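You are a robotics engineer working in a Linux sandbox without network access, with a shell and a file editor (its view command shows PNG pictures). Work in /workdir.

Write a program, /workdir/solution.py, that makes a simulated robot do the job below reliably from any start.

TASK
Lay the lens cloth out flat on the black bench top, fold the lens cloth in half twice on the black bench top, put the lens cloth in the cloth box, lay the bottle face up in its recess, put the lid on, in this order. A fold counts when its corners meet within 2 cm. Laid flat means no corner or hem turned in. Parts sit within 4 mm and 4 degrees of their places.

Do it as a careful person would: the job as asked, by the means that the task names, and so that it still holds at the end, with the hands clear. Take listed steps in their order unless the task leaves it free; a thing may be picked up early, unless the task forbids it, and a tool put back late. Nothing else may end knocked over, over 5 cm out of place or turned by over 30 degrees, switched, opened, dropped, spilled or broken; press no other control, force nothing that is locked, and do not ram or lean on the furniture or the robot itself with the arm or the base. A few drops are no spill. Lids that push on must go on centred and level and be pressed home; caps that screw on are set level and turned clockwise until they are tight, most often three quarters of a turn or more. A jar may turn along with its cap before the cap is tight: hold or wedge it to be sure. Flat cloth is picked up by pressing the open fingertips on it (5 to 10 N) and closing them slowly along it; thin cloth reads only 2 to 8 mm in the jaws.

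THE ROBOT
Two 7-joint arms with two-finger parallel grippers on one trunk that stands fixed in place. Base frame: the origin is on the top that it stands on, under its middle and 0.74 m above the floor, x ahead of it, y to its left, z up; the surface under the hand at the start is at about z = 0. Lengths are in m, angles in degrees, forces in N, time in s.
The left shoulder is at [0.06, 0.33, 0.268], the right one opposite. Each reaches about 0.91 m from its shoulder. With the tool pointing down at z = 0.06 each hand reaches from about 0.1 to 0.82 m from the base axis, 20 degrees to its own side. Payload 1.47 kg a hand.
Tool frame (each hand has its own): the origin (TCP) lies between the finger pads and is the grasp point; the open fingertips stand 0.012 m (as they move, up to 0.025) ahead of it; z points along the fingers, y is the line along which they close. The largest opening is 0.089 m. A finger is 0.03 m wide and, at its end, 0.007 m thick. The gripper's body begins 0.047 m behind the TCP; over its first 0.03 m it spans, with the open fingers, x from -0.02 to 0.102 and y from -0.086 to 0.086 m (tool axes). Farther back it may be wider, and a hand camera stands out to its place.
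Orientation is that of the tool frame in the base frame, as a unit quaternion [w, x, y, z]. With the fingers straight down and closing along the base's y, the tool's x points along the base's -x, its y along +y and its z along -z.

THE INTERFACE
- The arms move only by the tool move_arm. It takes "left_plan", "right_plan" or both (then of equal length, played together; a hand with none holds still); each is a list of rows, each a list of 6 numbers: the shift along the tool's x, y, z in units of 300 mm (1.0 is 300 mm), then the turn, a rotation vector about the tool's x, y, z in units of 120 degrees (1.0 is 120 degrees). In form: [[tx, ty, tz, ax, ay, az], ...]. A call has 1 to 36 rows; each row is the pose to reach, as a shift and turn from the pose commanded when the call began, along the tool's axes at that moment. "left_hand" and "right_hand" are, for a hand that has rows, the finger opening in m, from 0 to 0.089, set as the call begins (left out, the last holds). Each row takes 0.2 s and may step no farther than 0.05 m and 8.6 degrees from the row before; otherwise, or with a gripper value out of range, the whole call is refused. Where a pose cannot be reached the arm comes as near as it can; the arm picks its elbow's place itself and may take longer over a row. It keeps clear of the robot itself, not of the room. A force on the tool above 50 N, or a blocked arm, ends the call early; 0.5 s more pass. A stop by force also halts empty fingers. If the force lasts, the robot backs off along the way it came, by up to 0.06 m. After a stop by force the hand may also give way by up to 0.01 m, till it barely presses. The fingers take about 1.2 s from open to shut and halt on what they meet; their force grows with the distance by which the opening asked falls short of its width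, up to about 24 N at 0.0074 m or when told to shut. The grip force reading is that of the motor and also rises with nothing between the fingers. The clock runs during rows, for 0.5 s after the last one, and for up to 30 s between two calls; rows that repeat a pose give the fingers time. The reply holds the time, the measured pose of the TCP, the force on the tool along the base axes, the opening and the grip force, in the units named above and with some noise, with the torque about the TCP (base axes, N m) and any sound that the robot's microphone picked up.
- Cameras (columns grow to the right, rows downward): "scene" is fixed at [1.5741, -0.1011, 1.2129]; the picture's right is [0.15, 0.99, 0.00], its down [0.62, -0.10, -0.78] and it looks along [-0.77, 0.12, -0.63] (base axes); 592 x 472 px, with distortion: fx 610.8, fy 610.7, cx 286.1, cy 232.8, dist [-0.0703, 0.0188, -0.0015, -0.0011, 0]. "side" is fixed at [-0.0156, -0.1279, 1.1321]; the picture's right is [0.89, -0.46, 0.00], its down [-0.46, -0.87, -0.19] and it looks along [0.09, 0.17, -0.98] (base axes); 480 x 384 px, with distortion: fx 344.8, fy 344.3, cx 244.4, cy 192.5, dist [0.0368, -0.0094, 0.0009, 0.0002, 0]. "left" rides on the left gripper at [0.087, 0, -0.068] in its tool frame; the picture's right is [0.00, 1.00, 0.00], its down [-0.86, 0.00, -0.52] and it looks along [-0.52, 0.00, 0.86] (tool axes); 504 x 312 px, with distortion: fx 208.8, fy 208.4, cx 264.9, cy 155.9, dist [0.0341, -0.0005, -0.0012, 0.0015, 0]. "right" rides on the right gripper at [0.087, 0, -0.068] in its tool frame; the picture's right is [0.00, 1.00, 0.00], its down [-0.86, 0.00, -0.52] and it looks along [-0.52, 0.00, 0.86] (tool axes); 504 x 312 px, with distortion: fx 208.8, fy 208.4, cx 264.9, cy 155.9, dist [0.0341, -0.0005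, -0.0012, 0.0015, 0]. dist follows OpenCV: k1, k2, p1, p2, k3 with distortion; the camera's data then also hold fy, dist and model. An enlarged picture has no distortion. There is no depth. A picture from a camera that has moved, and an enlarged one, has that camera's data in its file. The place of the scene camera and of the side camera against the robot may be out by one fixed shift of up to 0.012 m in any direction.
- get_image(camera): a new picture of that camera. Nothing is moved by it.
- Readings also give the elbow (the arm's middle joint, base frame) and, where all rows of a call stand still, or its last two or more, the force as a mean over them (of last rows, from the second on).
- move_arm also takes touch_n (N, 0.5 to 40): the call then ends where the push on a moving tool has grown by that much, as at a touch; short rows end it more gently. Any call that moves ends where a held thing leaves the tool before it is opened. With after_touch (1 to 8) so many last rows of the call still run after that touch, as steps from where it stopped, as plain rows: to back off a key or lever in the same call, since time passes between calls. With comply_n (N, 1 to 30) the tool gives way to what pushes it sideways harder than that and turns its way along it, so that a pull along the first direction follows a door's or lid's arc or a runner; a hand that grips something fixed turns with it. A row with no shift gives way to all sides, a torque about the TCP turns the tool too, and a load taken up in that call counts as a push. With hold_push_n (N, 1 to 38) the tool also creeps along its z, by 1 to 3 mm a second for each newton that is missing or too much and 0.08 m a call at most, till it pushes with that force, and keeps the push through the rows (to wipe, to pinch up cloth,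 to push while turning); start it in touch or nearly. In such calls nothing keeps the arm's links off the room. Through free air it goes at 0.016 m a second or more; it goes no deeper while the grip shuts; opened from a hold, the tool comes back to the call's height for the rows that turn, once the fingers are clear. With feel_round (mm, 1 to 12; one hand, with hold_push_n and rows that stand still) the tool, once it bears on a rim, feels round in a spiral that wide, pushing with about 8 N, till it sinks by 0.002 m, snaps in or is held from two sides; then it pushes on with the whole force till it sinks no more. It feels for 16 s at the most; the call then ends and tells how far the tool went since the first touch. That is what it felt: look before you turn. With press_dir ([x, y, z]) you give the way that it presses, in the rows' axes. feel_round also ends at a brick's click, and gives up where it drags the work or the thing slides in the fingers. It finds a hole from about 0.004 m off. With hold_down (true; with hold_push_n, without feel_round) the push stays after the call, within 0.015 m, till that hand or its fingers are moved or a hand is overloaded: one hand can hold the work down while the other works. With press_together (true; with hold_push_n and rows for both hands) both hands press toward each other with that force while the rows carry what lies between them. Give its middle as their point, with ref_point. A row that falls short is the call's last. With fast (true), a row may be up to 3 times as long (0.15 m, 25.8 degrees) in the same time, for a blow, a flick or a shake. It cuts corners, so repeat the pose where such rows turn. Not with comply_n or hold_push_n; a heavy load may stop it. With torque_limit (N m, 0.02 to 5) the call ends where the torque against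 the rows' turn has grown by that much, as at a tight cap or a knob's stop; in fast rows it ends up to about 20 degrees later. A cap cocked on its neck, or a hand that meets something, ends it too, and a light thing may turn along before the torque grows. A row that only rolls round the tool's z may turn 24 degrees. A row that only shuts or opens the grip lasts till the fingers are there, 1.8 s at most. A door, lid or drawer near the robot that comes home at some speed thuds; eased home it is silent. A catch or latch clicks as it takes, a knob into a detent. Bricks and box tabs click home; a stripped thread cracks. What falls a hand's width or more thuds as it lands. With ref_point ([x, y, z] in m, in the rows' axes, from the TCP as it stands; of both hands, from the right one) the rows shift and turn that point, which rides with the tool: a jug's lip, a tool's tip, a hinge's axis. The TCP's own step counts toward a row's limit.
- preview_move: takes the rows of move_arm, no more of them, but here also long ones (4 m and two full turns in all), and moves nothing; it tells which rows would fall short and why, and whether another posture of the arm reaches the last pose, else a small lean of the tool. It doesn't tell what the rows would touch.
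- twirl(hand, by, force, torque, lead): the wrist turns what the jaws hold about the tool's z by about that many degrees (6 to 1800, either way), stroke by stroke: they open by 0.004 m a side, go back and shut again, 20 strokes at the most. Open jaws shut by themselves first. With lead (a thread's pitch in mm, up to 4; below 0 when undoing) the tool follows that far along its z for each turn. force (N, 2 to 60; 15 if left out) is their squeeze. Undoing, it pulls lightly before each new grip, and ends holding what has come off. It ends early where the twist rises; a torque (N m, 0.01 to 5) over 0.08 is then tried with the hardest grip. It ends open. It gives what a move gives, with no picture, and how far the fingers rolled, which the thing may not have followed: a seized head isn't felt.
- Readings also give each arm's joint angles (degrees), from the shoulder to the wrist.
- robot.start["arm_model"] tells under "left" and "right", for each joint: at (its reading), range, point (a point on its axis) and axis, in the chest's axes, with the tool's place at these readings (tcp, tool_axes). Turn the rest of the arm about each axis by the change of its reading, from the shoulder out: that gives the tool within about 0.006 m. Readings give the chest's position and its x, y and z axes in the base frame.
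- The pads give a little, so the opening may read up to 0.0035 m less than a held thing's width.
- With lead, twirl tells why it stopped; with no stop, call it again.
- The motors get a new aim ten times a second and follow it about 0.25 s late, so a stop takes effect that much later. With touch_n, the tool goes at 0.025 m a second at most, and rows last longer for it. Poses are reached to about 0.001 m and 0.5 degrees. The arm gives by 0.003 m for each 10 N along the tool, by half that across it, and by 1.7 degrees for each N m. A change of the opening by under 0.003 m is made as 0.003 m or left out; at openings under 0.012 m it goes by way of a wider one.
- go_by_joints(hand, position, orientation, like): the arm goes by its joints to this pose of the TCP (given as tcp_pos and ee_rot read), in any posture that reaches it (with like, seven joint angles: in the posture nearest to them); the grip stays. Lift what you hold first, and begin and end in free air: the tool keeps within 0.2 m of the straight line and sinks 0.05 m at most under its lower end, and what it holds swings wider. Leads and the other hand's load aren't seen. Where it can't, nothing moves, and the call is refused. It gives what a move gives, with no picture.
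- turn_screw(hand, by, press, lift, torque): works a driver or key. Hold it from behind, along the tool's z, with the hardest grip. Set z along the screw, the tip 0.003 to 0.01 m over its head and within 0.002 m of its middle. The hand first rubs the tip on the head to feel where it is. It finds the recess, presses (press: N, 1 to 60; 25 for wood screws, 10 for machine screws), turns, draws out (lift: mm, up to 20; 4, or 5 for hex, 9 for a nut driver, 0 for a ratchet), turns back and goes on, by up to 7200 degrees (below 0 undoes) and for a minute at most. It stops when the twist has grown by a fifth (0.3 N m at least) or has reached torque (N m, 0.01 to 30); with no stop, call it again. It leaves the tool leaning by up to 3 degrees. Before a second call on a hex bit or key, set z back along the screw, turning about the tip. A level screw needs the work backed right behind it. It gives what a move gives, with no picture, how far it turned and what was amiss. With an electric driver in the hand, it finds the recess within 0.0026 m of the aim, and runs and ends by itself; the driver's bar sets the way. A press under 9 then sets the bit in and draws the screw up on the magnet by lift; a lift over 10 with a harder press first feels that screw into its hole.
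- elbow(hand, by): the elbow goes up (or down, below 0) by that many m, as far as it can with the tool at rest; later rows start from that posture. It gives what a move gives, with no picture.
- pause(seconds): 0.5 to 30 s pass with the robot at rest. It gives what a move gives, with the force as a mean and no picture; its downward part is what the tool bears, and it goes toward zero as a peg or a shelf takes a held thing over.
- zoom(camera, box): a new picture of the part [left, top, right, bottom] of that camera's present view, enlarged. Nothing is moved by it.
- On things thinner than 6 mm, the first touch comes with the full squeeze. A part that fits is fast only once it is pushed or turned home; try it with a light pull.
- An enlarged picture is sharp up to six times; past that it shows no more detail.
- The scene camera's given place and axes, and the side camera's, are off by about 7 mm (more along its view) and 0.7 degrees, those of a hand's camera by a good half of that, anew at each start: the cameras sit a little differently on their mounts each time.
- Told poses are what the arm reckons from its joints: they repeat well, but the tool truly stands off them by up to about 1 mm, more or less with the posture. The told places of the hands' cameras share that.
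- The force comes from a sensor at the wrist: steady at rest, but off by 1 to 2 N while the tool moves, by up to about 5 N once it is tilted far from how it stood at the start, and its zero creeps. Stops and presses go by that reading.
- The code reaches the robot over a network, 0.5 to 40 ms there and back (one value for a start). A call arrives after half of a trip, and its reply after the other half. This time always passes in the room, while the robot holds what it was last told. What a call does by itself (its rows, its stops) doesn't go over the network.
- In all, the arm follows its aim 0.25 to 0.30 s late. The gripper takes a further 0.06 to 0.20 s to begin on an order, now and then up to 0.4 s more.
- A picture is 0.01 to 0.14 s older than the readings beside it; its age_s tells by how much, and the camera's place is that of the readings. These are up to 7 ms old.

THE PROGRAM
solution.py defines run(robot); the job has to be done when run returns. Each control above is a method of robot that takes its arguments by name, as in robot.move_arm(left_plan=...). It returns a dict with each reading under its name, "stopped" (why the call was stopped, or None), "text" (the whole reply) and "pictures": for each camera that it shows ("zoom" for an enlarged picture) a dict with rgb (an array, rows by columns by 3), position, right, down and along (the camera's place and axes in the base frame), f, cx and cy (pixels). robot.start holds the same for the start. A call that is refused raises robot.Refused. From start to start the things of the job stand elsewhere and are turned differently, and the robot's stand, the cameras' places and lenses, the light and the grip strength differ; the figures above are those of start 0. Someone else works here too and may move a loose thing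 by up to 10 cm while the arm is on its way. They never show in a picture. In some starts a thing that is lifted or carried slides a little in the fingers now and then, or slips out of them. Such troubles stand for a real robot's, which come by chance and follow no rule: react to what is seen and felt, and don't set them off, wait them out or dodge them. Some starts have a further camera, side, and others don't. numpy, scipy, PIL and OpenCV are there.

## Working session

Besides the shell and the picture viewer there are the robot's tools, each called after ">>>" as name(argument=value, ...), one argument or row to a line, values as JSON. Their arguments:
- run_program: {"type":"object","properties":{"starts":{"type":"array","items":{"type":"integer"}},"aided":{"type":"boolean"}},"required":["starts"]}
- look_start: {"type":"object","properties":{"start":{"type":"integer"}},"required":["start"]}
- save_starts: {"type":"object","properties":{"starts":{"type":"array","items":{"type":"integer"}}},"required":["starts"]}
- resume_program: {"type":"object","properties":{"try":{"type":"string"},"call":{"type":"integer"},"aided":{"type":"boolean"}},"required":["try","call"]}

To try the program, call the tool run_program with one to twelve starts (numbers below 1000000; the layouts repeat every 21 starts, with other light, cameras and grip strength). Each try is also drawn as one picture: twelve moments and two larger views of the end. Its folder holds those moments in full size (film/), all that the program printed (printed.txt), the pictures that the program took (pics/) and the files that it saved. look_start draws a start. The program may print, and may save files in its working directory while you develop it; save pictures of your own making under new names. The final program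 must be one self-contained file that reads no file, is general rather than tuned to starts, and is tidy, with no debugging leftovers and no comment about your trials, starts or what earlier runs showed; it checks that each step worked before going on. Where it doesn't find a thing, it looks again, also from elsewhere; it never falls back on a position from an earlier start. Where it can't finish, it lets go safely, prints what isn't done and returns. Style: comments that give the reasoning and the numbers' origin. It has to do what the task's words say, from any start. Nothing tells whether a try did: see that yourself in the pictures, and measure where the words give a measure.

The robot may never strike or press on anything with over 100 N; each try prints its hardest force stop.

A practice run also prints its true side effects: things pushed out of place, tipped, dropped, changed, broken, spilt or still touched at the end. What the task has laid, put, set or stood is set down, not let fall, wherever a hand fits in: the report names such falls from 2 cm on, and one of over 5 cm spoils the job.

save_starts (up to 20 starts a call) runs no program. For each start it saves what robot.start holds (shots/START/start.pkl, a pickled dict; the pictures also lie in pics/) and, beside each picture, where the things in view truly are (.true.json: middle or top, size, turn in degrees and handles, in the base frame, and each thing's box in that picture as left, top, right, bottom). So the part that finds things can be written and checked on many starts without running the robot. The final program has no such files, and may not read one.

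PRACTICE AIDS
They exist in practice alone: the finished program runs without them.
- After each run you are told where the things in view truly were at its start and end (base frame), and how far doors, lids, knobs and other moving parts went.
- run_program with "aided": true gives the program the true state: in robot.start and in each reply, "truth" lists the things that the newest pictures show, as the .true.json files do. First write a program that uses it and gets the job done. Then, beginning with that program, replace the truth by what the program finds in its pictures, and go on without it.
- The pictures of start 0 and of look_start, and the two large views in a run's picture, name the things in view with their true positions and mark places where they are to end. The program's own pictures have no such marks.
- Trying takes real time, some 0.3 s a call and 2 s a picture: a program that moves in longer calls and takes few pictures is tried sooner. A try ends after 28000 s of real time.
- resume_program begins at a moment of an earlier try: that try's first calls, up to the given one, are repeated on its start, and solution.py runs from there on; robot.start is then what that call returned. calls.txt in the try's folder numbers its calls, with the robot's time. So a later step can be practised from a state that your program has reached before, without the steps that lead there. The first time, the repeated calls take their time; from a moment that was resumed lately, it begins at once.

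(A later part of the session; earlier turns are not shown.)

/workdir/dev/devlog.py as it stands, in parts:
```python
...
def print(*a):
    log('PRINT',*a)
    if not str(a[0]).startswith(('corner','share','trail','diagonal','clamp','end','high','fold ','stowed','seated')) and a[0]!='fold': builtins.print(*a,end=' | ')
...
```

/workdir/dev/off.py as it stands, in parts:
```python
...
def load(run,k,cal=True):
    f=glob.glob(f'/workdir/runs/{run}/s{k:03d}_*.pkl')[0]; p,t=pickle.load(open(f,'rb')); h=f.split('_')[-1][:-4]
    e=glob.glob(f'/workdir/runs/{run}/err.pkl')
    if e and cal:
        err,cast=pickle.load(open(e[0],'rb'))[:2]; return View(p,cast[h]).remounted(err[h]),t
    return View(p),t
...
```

View /workdir/runs/074_start132/film.png

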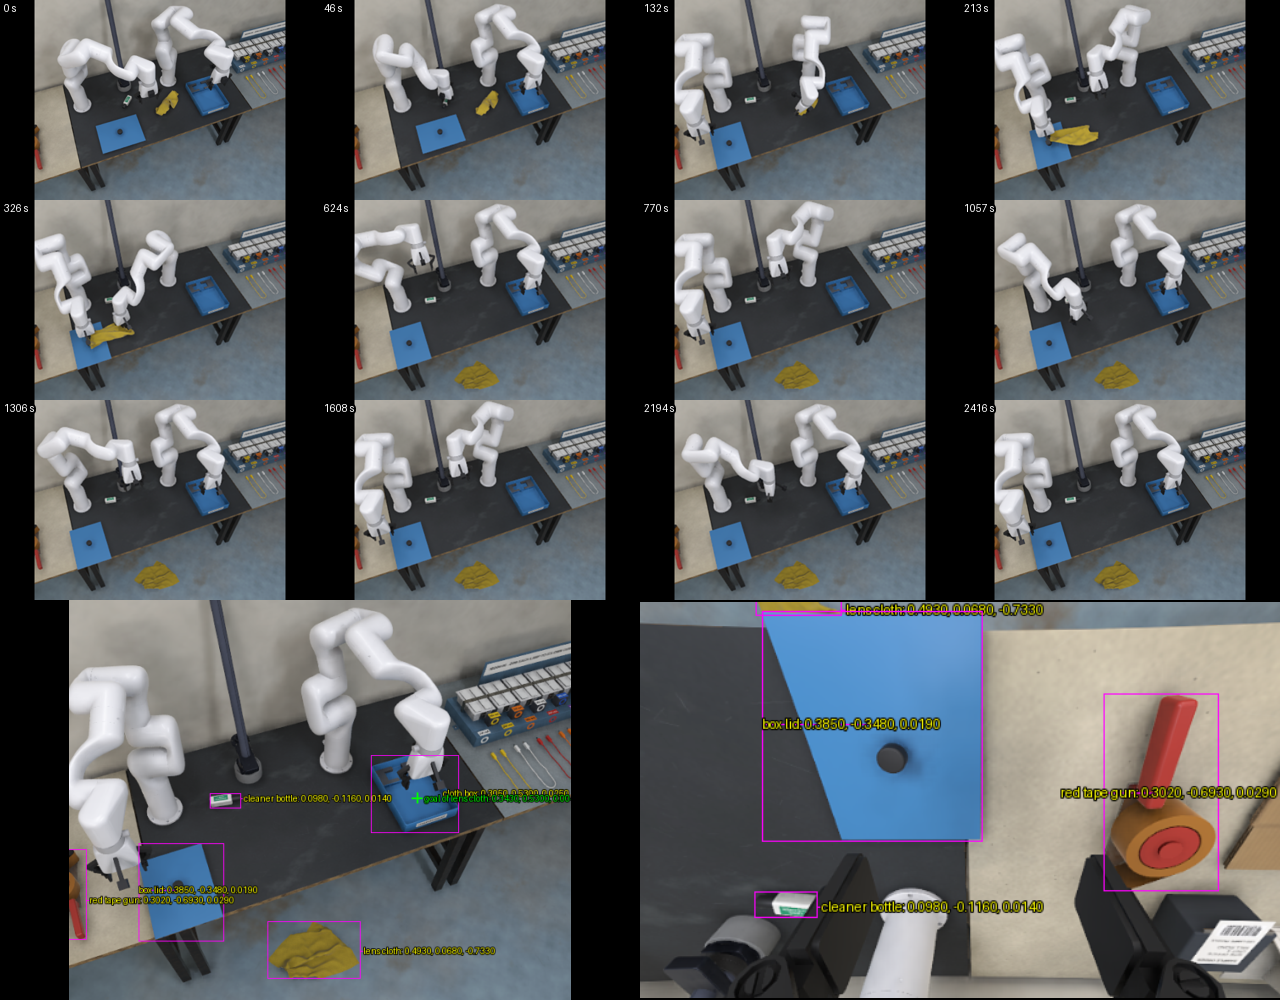

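```bash
cd /workdir; awk '$2>340 && $2<470' runs/074_start132/calls.txt | tr '\n' ';'; echo; ls runs/074_start132/pics/*.png | sed 's/.*\///' | sort -n | awk -F_ '$1>150 && $1<300' | tr '\n' ' '; cat runs/074_start132/pics/102_zoom.json; ls dev | tr '\n' ' '
```

```text
195 341.8 s move_arm;196 343.1 s move_arm;197 343.9 s move_arm;198 345.4 s go_by_joints;199 347.8 s go_by_joints;200 349.4 s move_arm;201 349.4 s zoom;202 351.4 s go_by_joints;203 351.5 s zoom;204 354.0 s go_by_joints;205 356.8 s go_by_joints;206 358.3 s move_arm;207 358.4 s zoom;208 360.7 s move_arm;209 362.1 s move_arm;210 363.2 s move_arm;211 364.6 s move_arm;212 366.0 s move_arm;213 367.7 s move_arm;214 368.5 s move_arm;215 370.6 s go_by_joints;216 370.6 s zoom;217 372.2 s move_arm;218 373.7 s move_arm;219 374.9 s move_arm;220 375.9 s move_arm;221 377.0 s move_arm;222 382.6 s move_arm;223 384.0 s move_arm;224 389.6 s move_arm;225 390.6 s move_arm;226 391.5 s move_arm;227 393.5 s move_arm;228 394.8 s move_arm;229 396.0 s move_arm;230 397.5 s move_arm;231 399.5 s move_arm;232 400.7 s move_arm;233 401.9 s move_arm;234 403.0 s move_arm;235 404.2 s move_arm;236 407.9 s move_arm;237 410.3 s move_arm;238 412.0 s move_arm;239 412.1 s zoom;240 414.4 s move_arm;241 415.8 s move_arm;242 416.6 s move_arm;243 419.1 s go_by_joints;244 421.6 s go_by_joints;245 423.2 s move_arm;246 423.2 s zoom;247 425.6 s go_by_joints;248 427.6 s go_by_joints;249 429.2 s move_arm;250 429.2 s zoom;251 431.3 s go_by_joints;252 431.3 s zoom;253 433.6 s go_by_joints;254 434.8 s go_by_joints;255 434.9 s zoom;256 437.3 s go_by_joints;257 437.4 s zoom;258 440.9 s go_by_joints;259 443.2 s go_by_joints;260 443.3 s zoom;261 445.6 s go_by_joints;262 447.5 s go_by_joints;263 449.9 s go_by_joints;264 450.0 s zoom;265 452.5 s go_by_joints;266 453.7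 s go_by_joints;267 453.7 s zoom;268 456.0 s go_by_joints;269 456.0 s zoom;270 459.1 s go_by_joints;271 460.3 s go_by_joints;272 460.3 s zoom;273 462.8 s go_by_joints;274 462.9 s zoom;275 466.3 s go_by_joints;276 468.6 s go_by_joints;277 468.6 s zoom;
154_zoom.png 159_zoom.png 177_zoom.png 182_zoom.png 198_zoom.png 212_zoom.png 215_zoom.png 238_zoom.png 240_zoom.png 244_zoom.png 254_zoom.png 279_zoom.png 286_zoom.png 291_zoom.png 293_zoom.png 296_zoom.png 298_zoom.png {"position": [0.5241, -0.3554, 0.3516], "right": [-0.0556, -0.9984, 0.0022], "down": [-0.8567, 0.0488, 0.5135], "along": [-0.5128, 0.0267, -0.858], "f": 273.1, "cx": 253.4, "cy": 197.5, "age_s": 0.048}base0.py base1.py base2.py c1.py c2.py c3.py c4.py c5.py c6.py common.py crop.py devlog.py ed.py exp.py exp2.py exp3.py exp4.py exp5.py exp6.py f1.py f2.py f3.py f4.py f5.py fake.py full.py g1.py k2.py kin.py lg.sh lib6.py lib7.py lib8.py lib9.py m2.py mont.py near.py off.py old_fold.py r1.py r2.py r3.py t1.py t10.py t11.py t12.py t13.py t14.py t15.py t16.py t17.py t18.py t19.py t2.py t20.py t21.py t22.py t23.py t24.py t25.py t26.py t27.py t28.py t29.py t3.py t30.py t31.py t32.py t33.py t34.py t35.py t36.py t37.py t38.py t39.py t4.py t40.py t41.py t42.py t43.py t44.py t45.py t46.py t47.py t48.py t49.py t5.py t50.py t51.py t52.py t53.py t54.py t55.py t56.py t57.py t58.py t59.py t6.py t60.py t61.py t62.py t63.py t64.py t65.py t66.py t67.py t68.py t7.py t70.py t71.py t72.py t73.py t74.py t75.py t76.py t77.py t78.py t79.py t8.py t80.py t81.py t82.py t9.py tc.sh vis0.py 
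```

```bash
cd /workdir; cat dev/mont.py; cat dev/off.py; ls runs/074_start132/pics/*.png | sed 's/.*\///' | sort -n | head -45 | tr '\n' ' '; grep -c zoom runs/074_start132/calls.txt; awk '$2<440 && /zoom/' runs/074_start132/calls.txt | tr '\n' ';'
```

```text
import sys,cv2,numpy as np,os
def mont(files,out,cols=3,W=600):
    ims=[]
    for f in files:
        im=cv2.imread(f); im=cv2.resize(im,(W,int(im.shape[0]*W/im.shape[1])),interpolation=cv2.INTER_CUBIC if W>im.shape[1] else cv2.INTER_AREA)
        cv2.putText(im,os.path.basename(f)[:-4],(4,14),0,0.5,(0,0,255),1)
        ims.append(im)
    rows=[]
    for k in range(0,len(ims),cols):
        r=ims[k:k+cols]; H=max(i.shape[0] for i in r)
        r=[np.pad(i,((0,H-i.shape[0]),(0,0),(0,0))) for i in r]
        while len(r)<cols: r.append(r[0]*0)
        rows.append(np.hstack(r))
    cv2.imwrite(out,np.vstack(rows))
if __name__=='__main__':
    mont(sys.argv[4:],sys.argv[1],int(sys.argv[2]),int(sys.argv[3]))
import pickle,numpy as np,glob,json,sys
for f in sorted(glob.glob('/workdir/src/*.py')): exec(open(f).read())
np.set_printoptions(precision=4,suppress=True,linewidth=200)
def load(run,k,cal=True):
    f=glob.glob(f'/workdir/runs/{run}/s{k:03d}_*.pkl')[0]; p,t=pickle.load(open(f,'rb')); h=f.split('_')[-1][:-4]
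    e=glob.glob(f'/workdir/runs/{run}/err.pkl')
    if e and cal:
        err,cast=pickle.load(open(e[0],'rb'))[:2]; return View(p,cast[h]).remounted(err[h]),t
    return View(p),t
def ortho(v,F,a,b,z,res=0.00025,grid=0.01):
    al=np.arange(a[0],a[1],res); ac=np.arange(b[0],b[1],res)
    im=np.ascontiguousarray(np.clip(np.moveaxis(v.sample(np.array(F,float),al,ac,z),0,2),0,255).astype(np.uint8))
    for x in np.arange(np.ceil(a[0]/grid),a[1]/grid-.01):
        r=int(round((x*grid-a[0])/res)); im[r,::6]=(255,0,0); cv2.putText(im,'%d'%(x*grid*1000),(2,r),0,0.35,(255,255,0))
    for y in np.arange(np.ceil(b[0]/grid),b[1]/grid-.01):
        c=int(round((y*grid-b[0])/res)); im[::6,c]=(255,0,0); cv2.putText(im,'%d'%(y*grid*1000),(c,12),0,0.35,(255,255,0))
    return im
000_left.png 000_right.png 000_scene.png 000_side.png 001_left.png 002_right.png 007_zoom.png 009_zoom.png 012_zoom.png 014_zoom.png 017_zoom.png 020_zoom.png 023_zoom.png 025_zoom.png 028_zoom.png 030_zoom.png 033_zoom.png 035_zoom.png 037_zoom.png 053_zoom.png 070_zoom.png 073_zoom.png 086_zoom.png 102_zoom.png 104_zoom.png 108_zoom.png 126_zoom.png 133_zoom.png 139_zoom.png 154_zoom.png 159_zoom.png 177_zoom.png 182_zoom.png 198_zoom.png 212_zoom.png 215_zoom.png 238_zoom.png 240_zoom.png 244_zoom.png 254_zoom.png 279_zoom.png 286_zoom.png 291_zoom.png 293_zoom.png 296_zoom.png 466
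6 8.4 s zoom;8 9.8 s zoom;10 12.6 s zoom;12 15.3 s zoom;14 17.7 s zoom;17 21.5 s zoom;19 23.3 s zoom;21 26.0 s zoom;23 28.7 s zoom;25 31.4 s zoom;27 34.2 s zoom;29 36.8 s zoom;31 37.8 s zoom;43 56.6 s zoom;57 82.7 s zoom;59 85.8 s zoom;70 101.9 s zoom;83 124.1 s zoom;85 126.2 s zoom;88 131.8 s zoom;102 169.7 s zoom;108 182.9 s zoom;113 188.7 s zoom;126 215.8 s zoom;131 221.5 s zoom;146 251.8 s zoom;151 258.3 s zoom;165 284.2 s zoom;178 307.3 s zoom;180 309.1 s zoom;201 349.4 s zoom;203 351.5 s zoom;207 358.4 s zoom;216 370.6 s zoom;239 412.1 s zoom;246 423.2 s zoom;250 429.2 s zoom;252 431.3 s zoom;255 434.9 s zoom;257 437.4 s zoom;
```

```bash
cd /workdir/runs/074_start132/pics; python3 ../../../dev/mont.py /workdir/m132.png 3 520 215_zoom.png 238_zoom.png 240_zoom.png 244_zoom.png 254_zoom.png 279_zoom.png 286_zoom.png 291_zoom.png 293_zoom.png
```

```text
(no output)
```

View /workdir/m132.png

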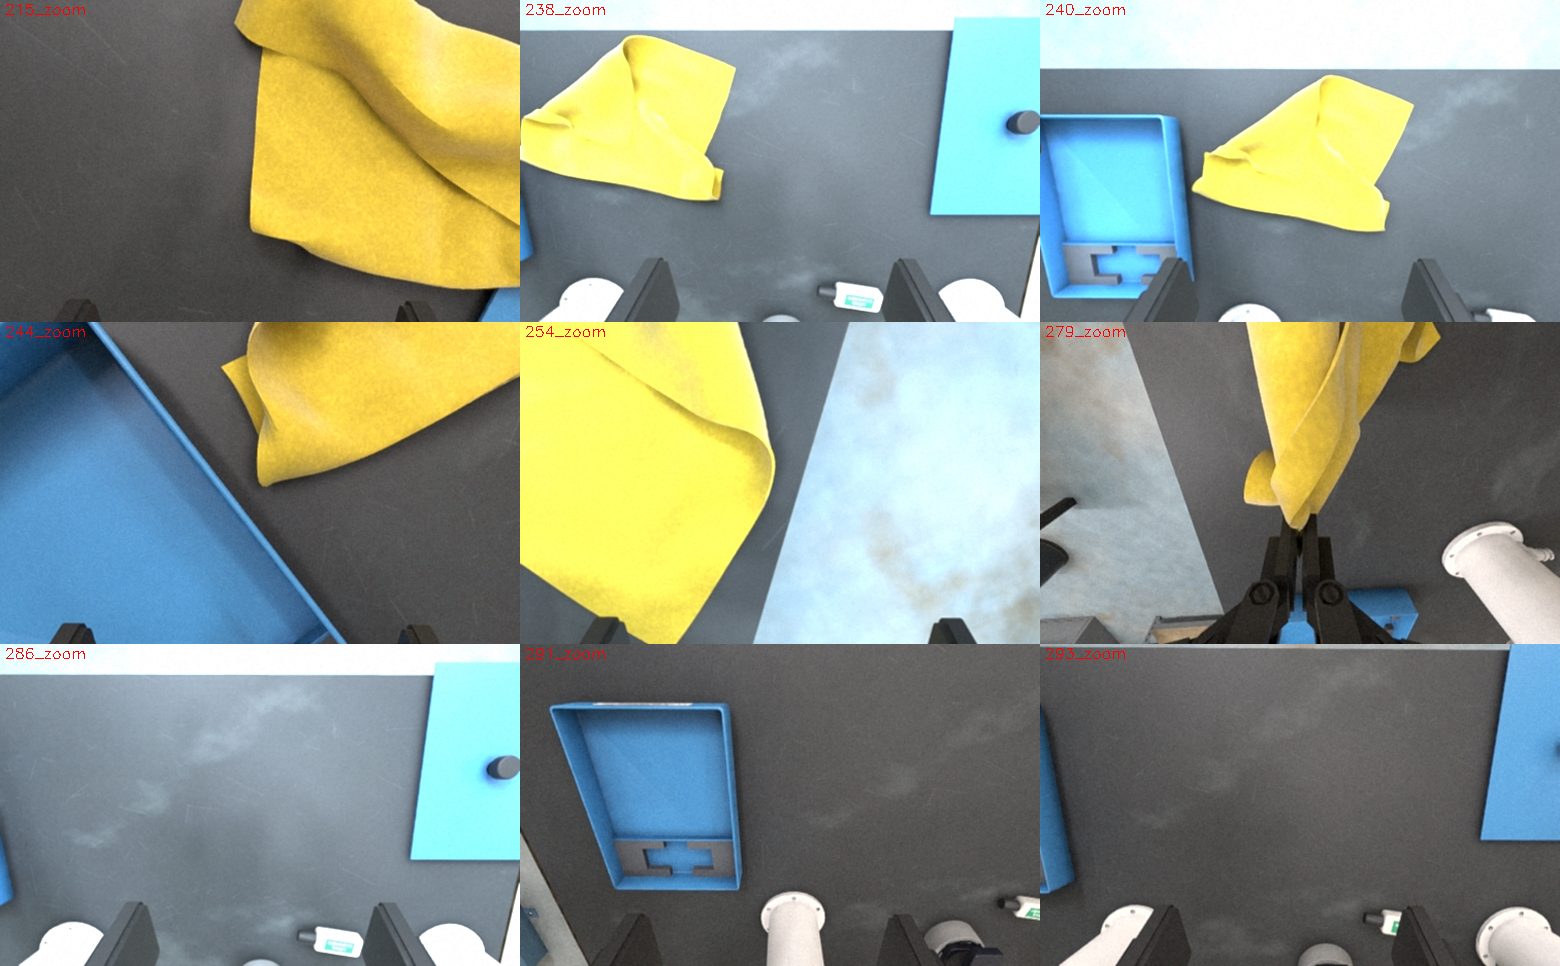

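```bash
cd /workdir; cat src/30_sight.py | sed -n 1,200p; cat runs/074_start132/pics/279_zoom.json; ls runs | tail -50 | tr '\n' ' '
```

```text
# -------------------------------------------------------------------- sight
# The colour tests compare channels with each other, so they hold in any light, short of overexposure.
CLIPPED = 232  # what an overexposed channel reads at the least, once the colour cast is taken out


def is_yellow(r, g, b):
    return (np.minimum(r, g) - b > 0.3 * np.maximum(r, g) + 6) & (g > 0.68 * r) & (g < 1.25 * r)


def is_blue(r, g, b):
    return (b - r > 0.24 * b + 5) & (b > 1.02 * g) & (g > r) | (b > CLIPPED) & (r < 0.85 * g)


def is_green(r, g, b):
    return (g - r > 0.14 * g + 6) & (g > 1.03 * b) & (b < CLIPPED)


class View:
    """An undistorted picture and the place it was taken from."""

    def __init__(self, picture, cast=1.0):
        self.rgb = cv2.GaussianBlur((picture["rgb"] / cast).astype(np.float32), (0, 0), 0.8)
        self.position = np.array(picture["position"])
        self.axes = np.array([picture["right"], picture["down"], picture["along"]])
        self.f, self.middle = picture["f"], np.array([picture["cx"], picture["cy"]])
        # where a thing's outline is not its own: along the frame, and at the fingers
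        self.blind = np.ones(self.rgb.shape[:2], np.uint8)
        self.blind[3:-3, 3:-3] = 0

    def remounted(self, error):
        """This view with the camera shifted and turned (m, rad, along its own axes)."""
        view = copy.copy(self)
        view.position = self.position + error[:3] @ self.axes
        view.axes = Rot.from_rotvec(error[3:]).as_matrix().T @ self.axes
        return view

    def pixels(self, points):
        rays = (np.asarray(points) - self.position) @ self.axes.T
        return self.middle + self.f * rays[..., :2] / np.maximum(rays[..., 2:], 1e-3)

    def on_plane(self, pixels, z):
        rays = np.c_[(pixels - self.middle) / self.f, np.ones(len(pixels))] @ self.axes
        return self.position[:2] + rays[:, :2] * (z - self.position[2]) / np.minimum(rays[:, 2:], -0.05)

    def colours(self, pixels):
        pixels = pixels.astype(np.float32)
        return cv2.remap(self.rgb, pixels[..., 0], pixels[..., 1], cv2.INTER_LINEAR, borderMode=cv2.BORDER_REPLICATE)

    def sample(self, frame, along, across, z):
        """The colours, as (r, g, b), on a grid of points given in a thing's frame."""
        u, v = np.meshgrid(along, across, indexing="ij")
        xy = frame[:2] + u[..., None] * towards(frame[2]) + v[..., None] * towards(frame[2] + 90)
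        return np.moveaxis(self.colours(self.pixels(np.dstack([xy, np.full(u.shape, z)]))), 2, 0)

    def patches(self, colour, z, least):
        """The patches of that colour with at least that area at the height z, largest first, as
        (area, outline in pixels, which of these pixels are truly the patch's edge)."""
        mask = colour(*np.moveaxis(self.rgb, 2, 0)).astype(np.uint8)
        found = []
        for contour in cv2.findContours(mask, cv2.RETR_EXTERNAL, cv2.CHAIN_APPROX_NONE)[0]:
            edge = contour[:, 0]
            area = cv2.contourArea(self.on_plane(edge, z).astype(np.float32))
            if area >= least and len(edge) >= 12:
                found.append((area, self._sharpened(edge), self.blind[edge[:, 1], edge[:, 0]] == 0))
        return sorted(found, key=lambda patch: -patch[0])

    def _sharpened(self, edge):
        """Moves each pixel of an outline across it, to where the colour changes fastest."""
        normals = (np.roll(edge, -3, axis=0) - np.roll(edge, 3, axis=0))[:, ::-1] * [1, -1]
        normals = normals / np.maximum(np.linalg.norm(normals, axis=1, keepdims=True), 1)
        steps = np.arange(-3, 3.1, 0.5)
        profiles = self.colours(edge[:, None] + steps[:, None] * normals[:, None])
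        weights = np.sum(np.diff(profiles, axis=1) ** 2, axis=2) ** 2 + 1e-6
        return edge + normals * (weights @ (steps[1:] - 0.25) / weights.sum(axis=1))[:, None]


Sight = namedtuple("Sight", "frame lift edge")
FEW_PIXELS = 70  # across a patch that is too small to be measured


class Thing:
    """A rigid thing. It is found by a coloured part that is an upright rectangular block.
    A frame is (x, y, yaw), with yaw along the length."""
    name = colour = length = width = bottom = top = None
    size = None      # length, width and height of the whole thing
    rounding = 0.0
    seat = (0.0, 0, 0.0)
    close_up = 0.35  # the camera's height for a measurement

    def misses(self, view, edge, frame, lift=0.0):
        """By how much the rays through these edge pixels miss the block's outline."""
        return np.min([outside(view.on_plane(edge, z + lift), frame, self.length, self.width, self.rounding)
                       for z in np.linspace(self.bottom, self.top, 3)], axis=0)

    def _fit(self, view, edge, lift):
        """Fits x, y, yaw and lift; the lift shows in how large the block looks, if it fills enough pixels."""
        held = 0.04 if np.ptp(edge, axis=0).max() > FEW_PIXELS else 2.0
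        middle, _, yaw = cv2.minAreaRect(view.on_plane(edge, self.top + lift).astype(np.float32))
        bounds = [-np.inf] * 3 + [-0.025], [np.inf] * 3 + [0.085]
        fits = []
        for turn in (0, 90):
            x = np.r_[middle, yaw + turn, lift]
            for scale in (0.05 * self.width, 0.015 * self.width):
                fit = least_squares(lambda x: np.r_[self.misses(view, edge, x[:3], x[3]), held * (x[3] - lift)], x,
                                    loss="cauchy", f_scale=scale, x_scale=[0.001, 0.001, 0.5, 0.002], bounds=bounds)
                x = fit.x
            fits.append(fit)
        return min(fits, key=lambda f: f.cost)

    def spot(self, view, lift=0.0):
        """A sight of the thing, or None if the view does not show it. It is expected to stand
        that much above the bench."""
        full = self.length * self.width
        for area, edge, true in view.patches(self.colour, self.top + lift, 0.35 * full):
            # a block's outline is convex: dents in it come from glare, or from things in front
            hull = cv2.convexHull(edge.astype(np.float32))
            true = true & [cv2.pointPolygonTest(hull, tuple(pixel), True) < 3 for pixel in edge]
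            if area < 2 * full and true.mean() > 0.3:
                edge = edge[true][::1 + true.sum() // 300]
                fit = self._fit(view, edge, lift)
                if np.mean(np.abs(fit.fun) < 0.04 * self.width + 0.002) > 0.65:
                    frame = self.recognise(view, fit.x[:3], fit.x[3])
                    if frame is not None:
                        return Sight(frame, fit.x[3], edge)
        return None

    def glimpse(self, view):
        """Where in a wide view the thing may be, as (frame, lift). A patch of its colour that is too
        small to be told is worth a closer look as well."""
        seen = self.spot(view)
        if seen is not None:
            return seen[:2]
        full = self.length * self.width
        for area, edge, _ in view.patches(self.colour, self.top, 0.25 * full):
            middle = view.on_plane(edge, self.top).mean(axis=0)
            if area < 2.5 * full and np.ptp(edge, axis=0).max() < FEW_PIXELS and WALL_X < middle[0] < BENCH_FRONT:
                return np.r_[middle, 0], 0.0
        return None, 0.0

    def recognise(self, view, block, lift):
        """The thing's frame, given its block's, or None if that block is something else."""
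        raise NotImplementedError


# The kit's sizes are as measured on it.
class Box(Thing):
    """Its yaw points from the bottle's end, which holds dark foam, to the cloth's end."""
    name, colour = "box", staticmethod(is_blue)
    length, width, bottom, top, rounding = 0.28, 0.21, 0.0, 0.05, 0.005
    size = (0.28, 0.21, 0.05)

    def recognise(self, view, block, lift):
        for frame in (block, block + [0, 0, 180]):
            r, g, b = view.sample(frame, np.linspace(-0.11, -0.08, 5), [-0.08, -0.07, 0.07, 0.08], 0.02)
            if np.mean(~is_blue(r, g, b) & ~is_yellow(r, g, b)) > 0.5:
                return np.r_[frame[:2], wrap(frame[2])]
        return None


class Lid(Thing):
    """A plate on a low lip, with a dark knob in its middle."""
    name, colour = "lid", staticmethod(is_blue)
    length, width, bottom, top = 0.284, 0.214, 0.008, 0.012
    size = (0.284, 0.214, 0.012)
    # It is held by the knob: that is so thick, the fingertips stay so high, and the hand may be so turned.
    thickness, tips_at, turns = 0.034, 0.015, (0, 90, 180, 270)
    # Its seat: so far along the box, so turned against it, and so high (the box's height less the lip).
    seat = (0.0, 0, 0.042)
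    seated_within = 0.002  # with one side of its lip on the box's rim it stands 4 mm high
    spare_in_box = 0.02
    slack = 0.035  # so far from the bench's middle, and 5 degrees askew for each cm of that, it can set out for the box

    def recognise(self, view, block, lift):
        knob = is_blue(*view.sample(block, [-0.004, 0.004], [-0.004, 0.004], 0.034 + lift))
        plate = is_blue(*view.sample(block, [-0.1, -0.08, 0.08, 0.1], [-0.07, 0.07], self.top + lift))
        return block if knob.mean() < 0.5 and plate.mean() > 0.7 else None


class Bottle(Thing):
    """Found by its green label. Its yaw points to the cap."""
    name, colour = "bottle", staticmethod(is_green)
    length, width, bottom, top = 0.050, 0.022, 0.028, 0.028
    size = (0.108, 0.034, 0.028)
    thickness, tips_at, turns = 0.034, 0.008, (0, 180)
    seat = (-0.100, 90, 0.004)
    seated_within = 0.004  # with one end on the foam it stands 7 mm high
    spare_in_box = 0.007   # the box's walls leave the fingers no more
    slack = 0.08
    close_up = 0.24
    label_offset = 0.016  # from the label's middle to the bottle's

    def recognise(self, view, block, lift):
        z = self.top + lift
        rim = view.sample(block, [-0.031, 0.031], [-0.006, 0.006], z)
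        if np.median(rim[0]) < 1.3 * view.sample(block, [-0.022, 0.022], [-0.009, 0.009], z)[0].mean():
            return None  # no white body round it

        def cap_ahead(frame):
            # The label reads towards the cap, and its lower line is the longer one. Also the
            # cap is darker than the bench.
{"position": [0.3767, 0.0434, 0.24], "right": [-0.9975, 0.0014, 0.0716], "down": [0.0379, 0.8585, 0.5113], "along": [-0.0608, 0.5127, -0.8564], "f": 212.6, "cx": 259.5, "cy": 155.7, "age_s": 0.055}066_start91 066_start92 066_start93 066_start94 066_start95 066_start96 066_start97 066_start98 066_start99 067_start102 067_start103 067_start104 067_start105 067_start106 067_start107 067_start108 067_start109 067_start110 067_start111 067_start112 067_start113 068_start111 069_start111 070_start111 071_start1 072_start2 073_start114 073_start115 073_start116 073_start117 073_start118 073_start119 073_start120 073_start121 073_start122 073_start123 073_start124 073_start125 074_start126 074_start127 074_start128 074_start129 074_start130 074_start131 074_start132 074_start133 074_start134 074_start135 074_start136 074_start137 
```

```bash
cd /workdir; sed -n 200,330p src/30_sight.py; cat > dev/t83.py <<'E'
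exec(open('dev/off.py').read())
import os
from PIL import Image
def pic(f):
    p=json.load(open(f)); p['rgb']=np.array(Image.open(f[:-4]+'png').convert('RGB')); return p
if __name__=='__main__':
    out=[]
    for f in sorted(glob.glob('runs/0[67][0-9]_*/pics/*_zoom.json')):
        p=json.load(open(f))
        if abs(p['position'][2]-0.24)<0.03 and abs(p['position'][0]-0.375)<0.07 and p['f']<230:
            out.append(f); print(f,p['position'],p['along'])
    json.dump(out,open('snaps.json','w'))
E
python3 dev/t83.py | wc -l;  python3 dev/t83.py | grep 074
```

```text
            # cap is darker than the bench.
            ends = np.r_[np.linspace(-0.02, -0.013, 8), np.linspace(0.013, 0.02, 8)]
            line = view.sample(frame, ends, np.linspace(-0.006, -0.002, 5), z)[0].mean()
            cap = view.sample(frame, np.linspace(0.048, 0.064, 5), np.linspace(-0.008, 0.008, 5), 0.02 + lift).mean()
            return np.log(line + 1) - 0.3 * np.log(cap + 1)

        frame = max((block, block + [0, 0, 180]), key=cap_ahead)
        return np.r_[frame[:2] + self.label_offset * towards(frame[2]), wrap(frame[2])]


BOX, LID, BOTTLE = Box(), Lid(), Bottle()
COMPARTMENT = 0.038  # how far along the box the middle of the cloth's compartment lies
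# Where the hands look when they search; each view shows some 0.3 m round its place.
SEARCH = {"left": [(0.3, 0.36), (0.3, 0.05), (0.25, 0.58), (0.15, 0.1)],
          "right": [(0.3, -0.36), (0.17, -0.13), (0.17, -0.54), (0.35, 0.0)]}


class Eyes:
    """Takes pictures with the hands' cameras and corrects for how these truly sit."""

    def __init__(self, arms):
        self.arms = arms
        self.lens = {h: arms.robot.get_image(camera=h)["pictures"][h] for h in HANDS}
        self.cast = {h: self._cast(self.lens[h]["rgb"]) for h in HANDS}
        self.error = {h: np.zeros(6) for h in HANDS}

    @staticmethod
    def _cast(rgb):
        """The camera's colour cast, from the bench top, which is the commonest dark grey."""
        pixels = rgb.reshape(-1, 3).astype(float)
        light = pixels.max(axis=1)
        grey = np.median(pixels[(light > 35) & (light < 130) & (np.ptp(pixels, axis=1) < 0.25 * light)], axis=0)
        return grey / grey.mean() * [1.015, 1, 0.985]  # the bench itself is slightly bluish

    def snap(self, hand, point=None, radius=None):
        """A picture, enlarged to the ball of that radius round the point if one is given."""
        lens = self.lens[hand]
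        size = np.array(lens["rgb"].shape[1::-1])
        tcp, rot = self.arms.frame(hand)
        box = np.r_[0, 0, size]
        if point is not None:
            ray = CAMERA_AXES @ (rot.inv().apply(point - tcp) - CAMERA)
            middle = np.clip([lens["cx"], lens["cy"]] + lens["f"] * ray[:2] / ray[2], 0, size)
            half = max(lens["f"] * radius / ray[2], 20)
            box = np.r_[np.maximum(middle - half, 0), np.minimum(middle + half, size)]
        picture = self.arms.robot.zoom(camera=hand, box=[int(v) for v in box])["pictures"]["zoom"]
        view = View(picture, self.cast[hand]).remounted(self.error[hand])
        gap = self.arms.opening(hand) / 2
        tip = 0.028 - 0.28 * gap  # the fingers draw back as they open
        for side in (-1, 1):
            corners = [[x, side * (gap + y), z] for x in (-0.019, 0.019)
                       for y, z in ((-0.004, tip), (0.012, tip), (-0.004, -0.04), (0.04, -0.04))]
            hull = cv2.convexHull(view.pixels(tcp + rot.apply(corners)).astype(np.int32))
            cv2.fillConvexPoly(view.blind, hull, 1)
        return view

    def look(self, hand, xy, height, radius, *yaws):
        """Brings the hand's camera over xy, with one of these yaws if any are given, and takes a picture."""
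        arms = self.arms
        yaws = yaws or arms.arm[hand].heading(xy) + np.array([0, -45, 45, -90, 90])

        def approach(higher):
            q = arms.view_pose(hand, xy, height + higher, yaws)
            if dist(arms.at(hand), q) > 0.01:
                arms.hop(hand, q)

        for higher in (0, 0.07, 0.14, 0.21):
            with suppress(Barred):  # the controller may object where the model does not
                if arms.can(approach, higher):
                    approach(higher)
                    break
        else:
            approach(0)
        if arms.opening(hand) < 0.085:
            arms.grip([hand], 0.089)
        return None if arms.rehearsing else self.snap(hand, np.r_[xy, 0], radius)

    def find(self, hand, thing, guess=None, lift=0.0):
        """A sight of the thing from close by. Where it is not at the guess, the hand looks over
        its part of the bench from several places."""
        for place in [None] + SEARCH[hand]:
            try:
                if place is not None:
                    guess, lift = thing.glimpse(self.look(hand, np.array(place), 0.42, 0.3))
                for _ in range(3 if guess is not None else 0):
                    # Turned sideways the hand can look straight down, so that the box does not show under its lid.
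                    yaws = self.arms.arm[hand].heading(guess) + np.array([-90, 90]) if lift > 0.03 else []
                    seen = thing.spot(self.look(hand, guess[:2], thing.close_up + lift, 0.55 * thing.length + 0.06, *yaws), lift)
                    if seen is None:
                        break
                    if dist(seen.frame[:2], guess[:2]) < 0.03:
                        return seen
                    guess, lift = seen[:2]
            except Trouble as trouble:
                print(f"looking for the {thing.name}: {trouble}")
        raise Trouble(f"the {thing.name} is not to be seen")

    def calibrate(self, hand, thing, frame):
        """Each camera sits some 4 mm and half a degree off its told place. A thing of known size,
        seen from three sides, shows by how much: only the true mount makes the views agree."""
        heading = np.clip(self.arms.arm[hand].heading(frame), -30, 30)
        self.error[hand] = np.zeros(6)
        sights = []
        for turn, height in ((-75, 0.35), (0, 0.30), (75, 0.35)):
            view = self.look(hand, frame[:2], height, 0.21, heading + turn)
            seen = thing.spot(view)
            if seen is None:
                raise Trouble(f"the {thing.name} was not seen from all sides")
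            sights.append((view, seen.edge))

        def misses(x):
            return np.concatenate([thing.misses(view.remounted(x[:6]), edge, x[6:]) for view, edge in sights])

        def costs(x, scale):
            # stray pixels saturate; all edges together count as 30 readings good to 0.5 mm
            edges = scale * np.arctan(misses(x) / scale)
            return np.r_[edges / 0.0005 * np.sqrt(30 / len(edges)), x[:3] / [0.004, 0.004, 0.008], x[3:6] / np.radians(0.4)]

        x = np.r_[np.zeros(6), frame]
        for scale in (0.015, 0.004, 0.001):
            x = least_squares(costs, x, args=(scale,), x_scale=[.001] * 3 + [.003] * 3 + [.001, .001, .5]).x
        if np.mean(np.abs(misses(x)) < 0.002) < 0.8:
            raise Trouble(f"the views of the {thing.name} disagree")
        self.error[hand] = x[:6]
        return x[6:]


119
runs/067_start106/pics/239_zoom.json [0.4018, -0.0745, 0.2297] [-0.5079, -0.3657, -0.7799]
runs/067_start111/pics/635_zoom.json [0.3991, 0.0742, 0.2293] [-0.5049, 0.3628, -0.7832]
runs/073_start115/pics/747_zoom.json [0.3761, -0.0749, 0.2396] [-0.0605, 0.517, -0.8539]
runs/074_start126/pics/177_zoom.json [0.3767, 0.0578, 0.24] [-0.0645, 0.5168, -0.8537]
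runs/074_start126/pics/269_zoom.json [0.3768, 0.0478, 0.2399] [-0.0583, 0.5204, -0.8519]
runs/074_start127/pics/315_zoom.json [0.3786, 0.2217, 0.2406] [-0.0643, -0.5208, -0.8513]
runs/074_start128/pics/301_zoom.json [0.3769, 0.038, 0.2392] [-0.063, 0.52, -0.8518]
runs/074_start129/pics/170_zoom.json [0.4378, -0.0643, 0.2355] [-0.425, 0.3656, -0.8281]
runs/074_start129/pics/246_zoom.json [0.4387, -0.0494, 0.2359] [-0.4297, 0.3641, -0.8263]
runs/074_start129/pics/343_zoom.json [0.3782, -0.0783, 0.2395] [-0.0628, 0.5189, -0.8525]
runs/074_start130/pics/275_zoom.json [0.3772, 0.0478, 0.2396] [-0.0611, 0.5171, -0.8537]
runs/074_start131/pics/1080_zoom.json [0.3789, 0.2211, 0.2404] [-0.0654, -0.5179, -0.8529]
runs/074_start131/pics/1221_zoom.json [0.3774, 0.0488, 0.2387] [-0.0606, 0.522, -0.8508]
runs/074_start131/pics/1337_zoom.json [0.3771, 0.0486, 0.2408] [-0.0593, 0.5136, -0.8561]
runs/074_start131/pics/1484_zoom.json [0.3773, 0.0341, 0.241] [-0.0579, 0.5158, -0.8548]
runs/074_start131/pics/1610_zoom.json [0.3763, 0.0542, 0.239] [-0.0614, 0.5208, -0.8515]
runs/074_start131/pics/320_zoom.json [0.3773, 0.227, 0.2412] [-0.0559, -0.5173, -0.854]
runs/074_start131/pics/373_zoom.json [0.3769, 0.0446, 0.2407] [-0.0536, 0.5136, -0.8564]
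runs/074_start131/pics/458_zoom.json [0.3764, 0.0496, 0.241] [-0.0592, 0.5173, -0.8537]
runs/074_start131/pics/538_zoom.json [0.3771, 0.0393, 0.2407] [-0.0586, 0.5119, -0.857]
runs/074_start131/pics/588_zoom.json [0.3769, 0.0385, 0.2393] [-0.0604, 0.5197, -0.8521]
runs/074_start131/pics/673_zoom.json [0.3775, 0.2209, 0.24] [-0.0636, -0.5195, -0.852]
runs/074_start131/pics/838_zoom.json [0.3774, 0.0386, 0.2407] [-0.0593, 0.5155, -0.8549]
runs/074_start131/pics/960_zoom.json [0.3764, 0.0498, 0.2396] [-0.0585, 0.5146, -0.8554]
runs/074_start132/pics/279_zoom.json [0.3767, 0.0434, 0.24] [-0.0608, 0.5127, -0.8564]
runs/074_start133/pics/207_zoom.json [0.4375, -0.0576, 0.2335] [-0.4285, 0.364, -0.827]
runs/074_start133/pics/328_zoom.json [0.3766, -0.0679, 0.2372] [-0.0633, 0.5177, -0.8532]
runs/074_start134/pics/121_zoom.json [0.3783, 0.0531, 0.2394] [-0.0706, 0.5201, -0.8512]
runs/074_start134/pics/122_zoom.json [0.3788, -0.0535, 0.2425] [-0.0615, -0.5107, -0.8576]
runs/074_start135/pics/231_zoom.json [0.3768, 0.031, 0.2391] [-0.0598, 0.5211, -0.8514]
runs/074_start136/pics/216_zoom.json [0.4386, -0.0579, 0.2351] [-0.4266, 0.3706, -0.8251]
runs/074_start137/pics/189_zoom.json [0.3764, 0.2068, 0.2399] [-0.0551, -0.5191, -0.8529]
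runs/074_start137/pics/478_zoom.json [0.3762, 0.0491, 0.2391] [-0.0627, 0.5194, -0.8522]
```

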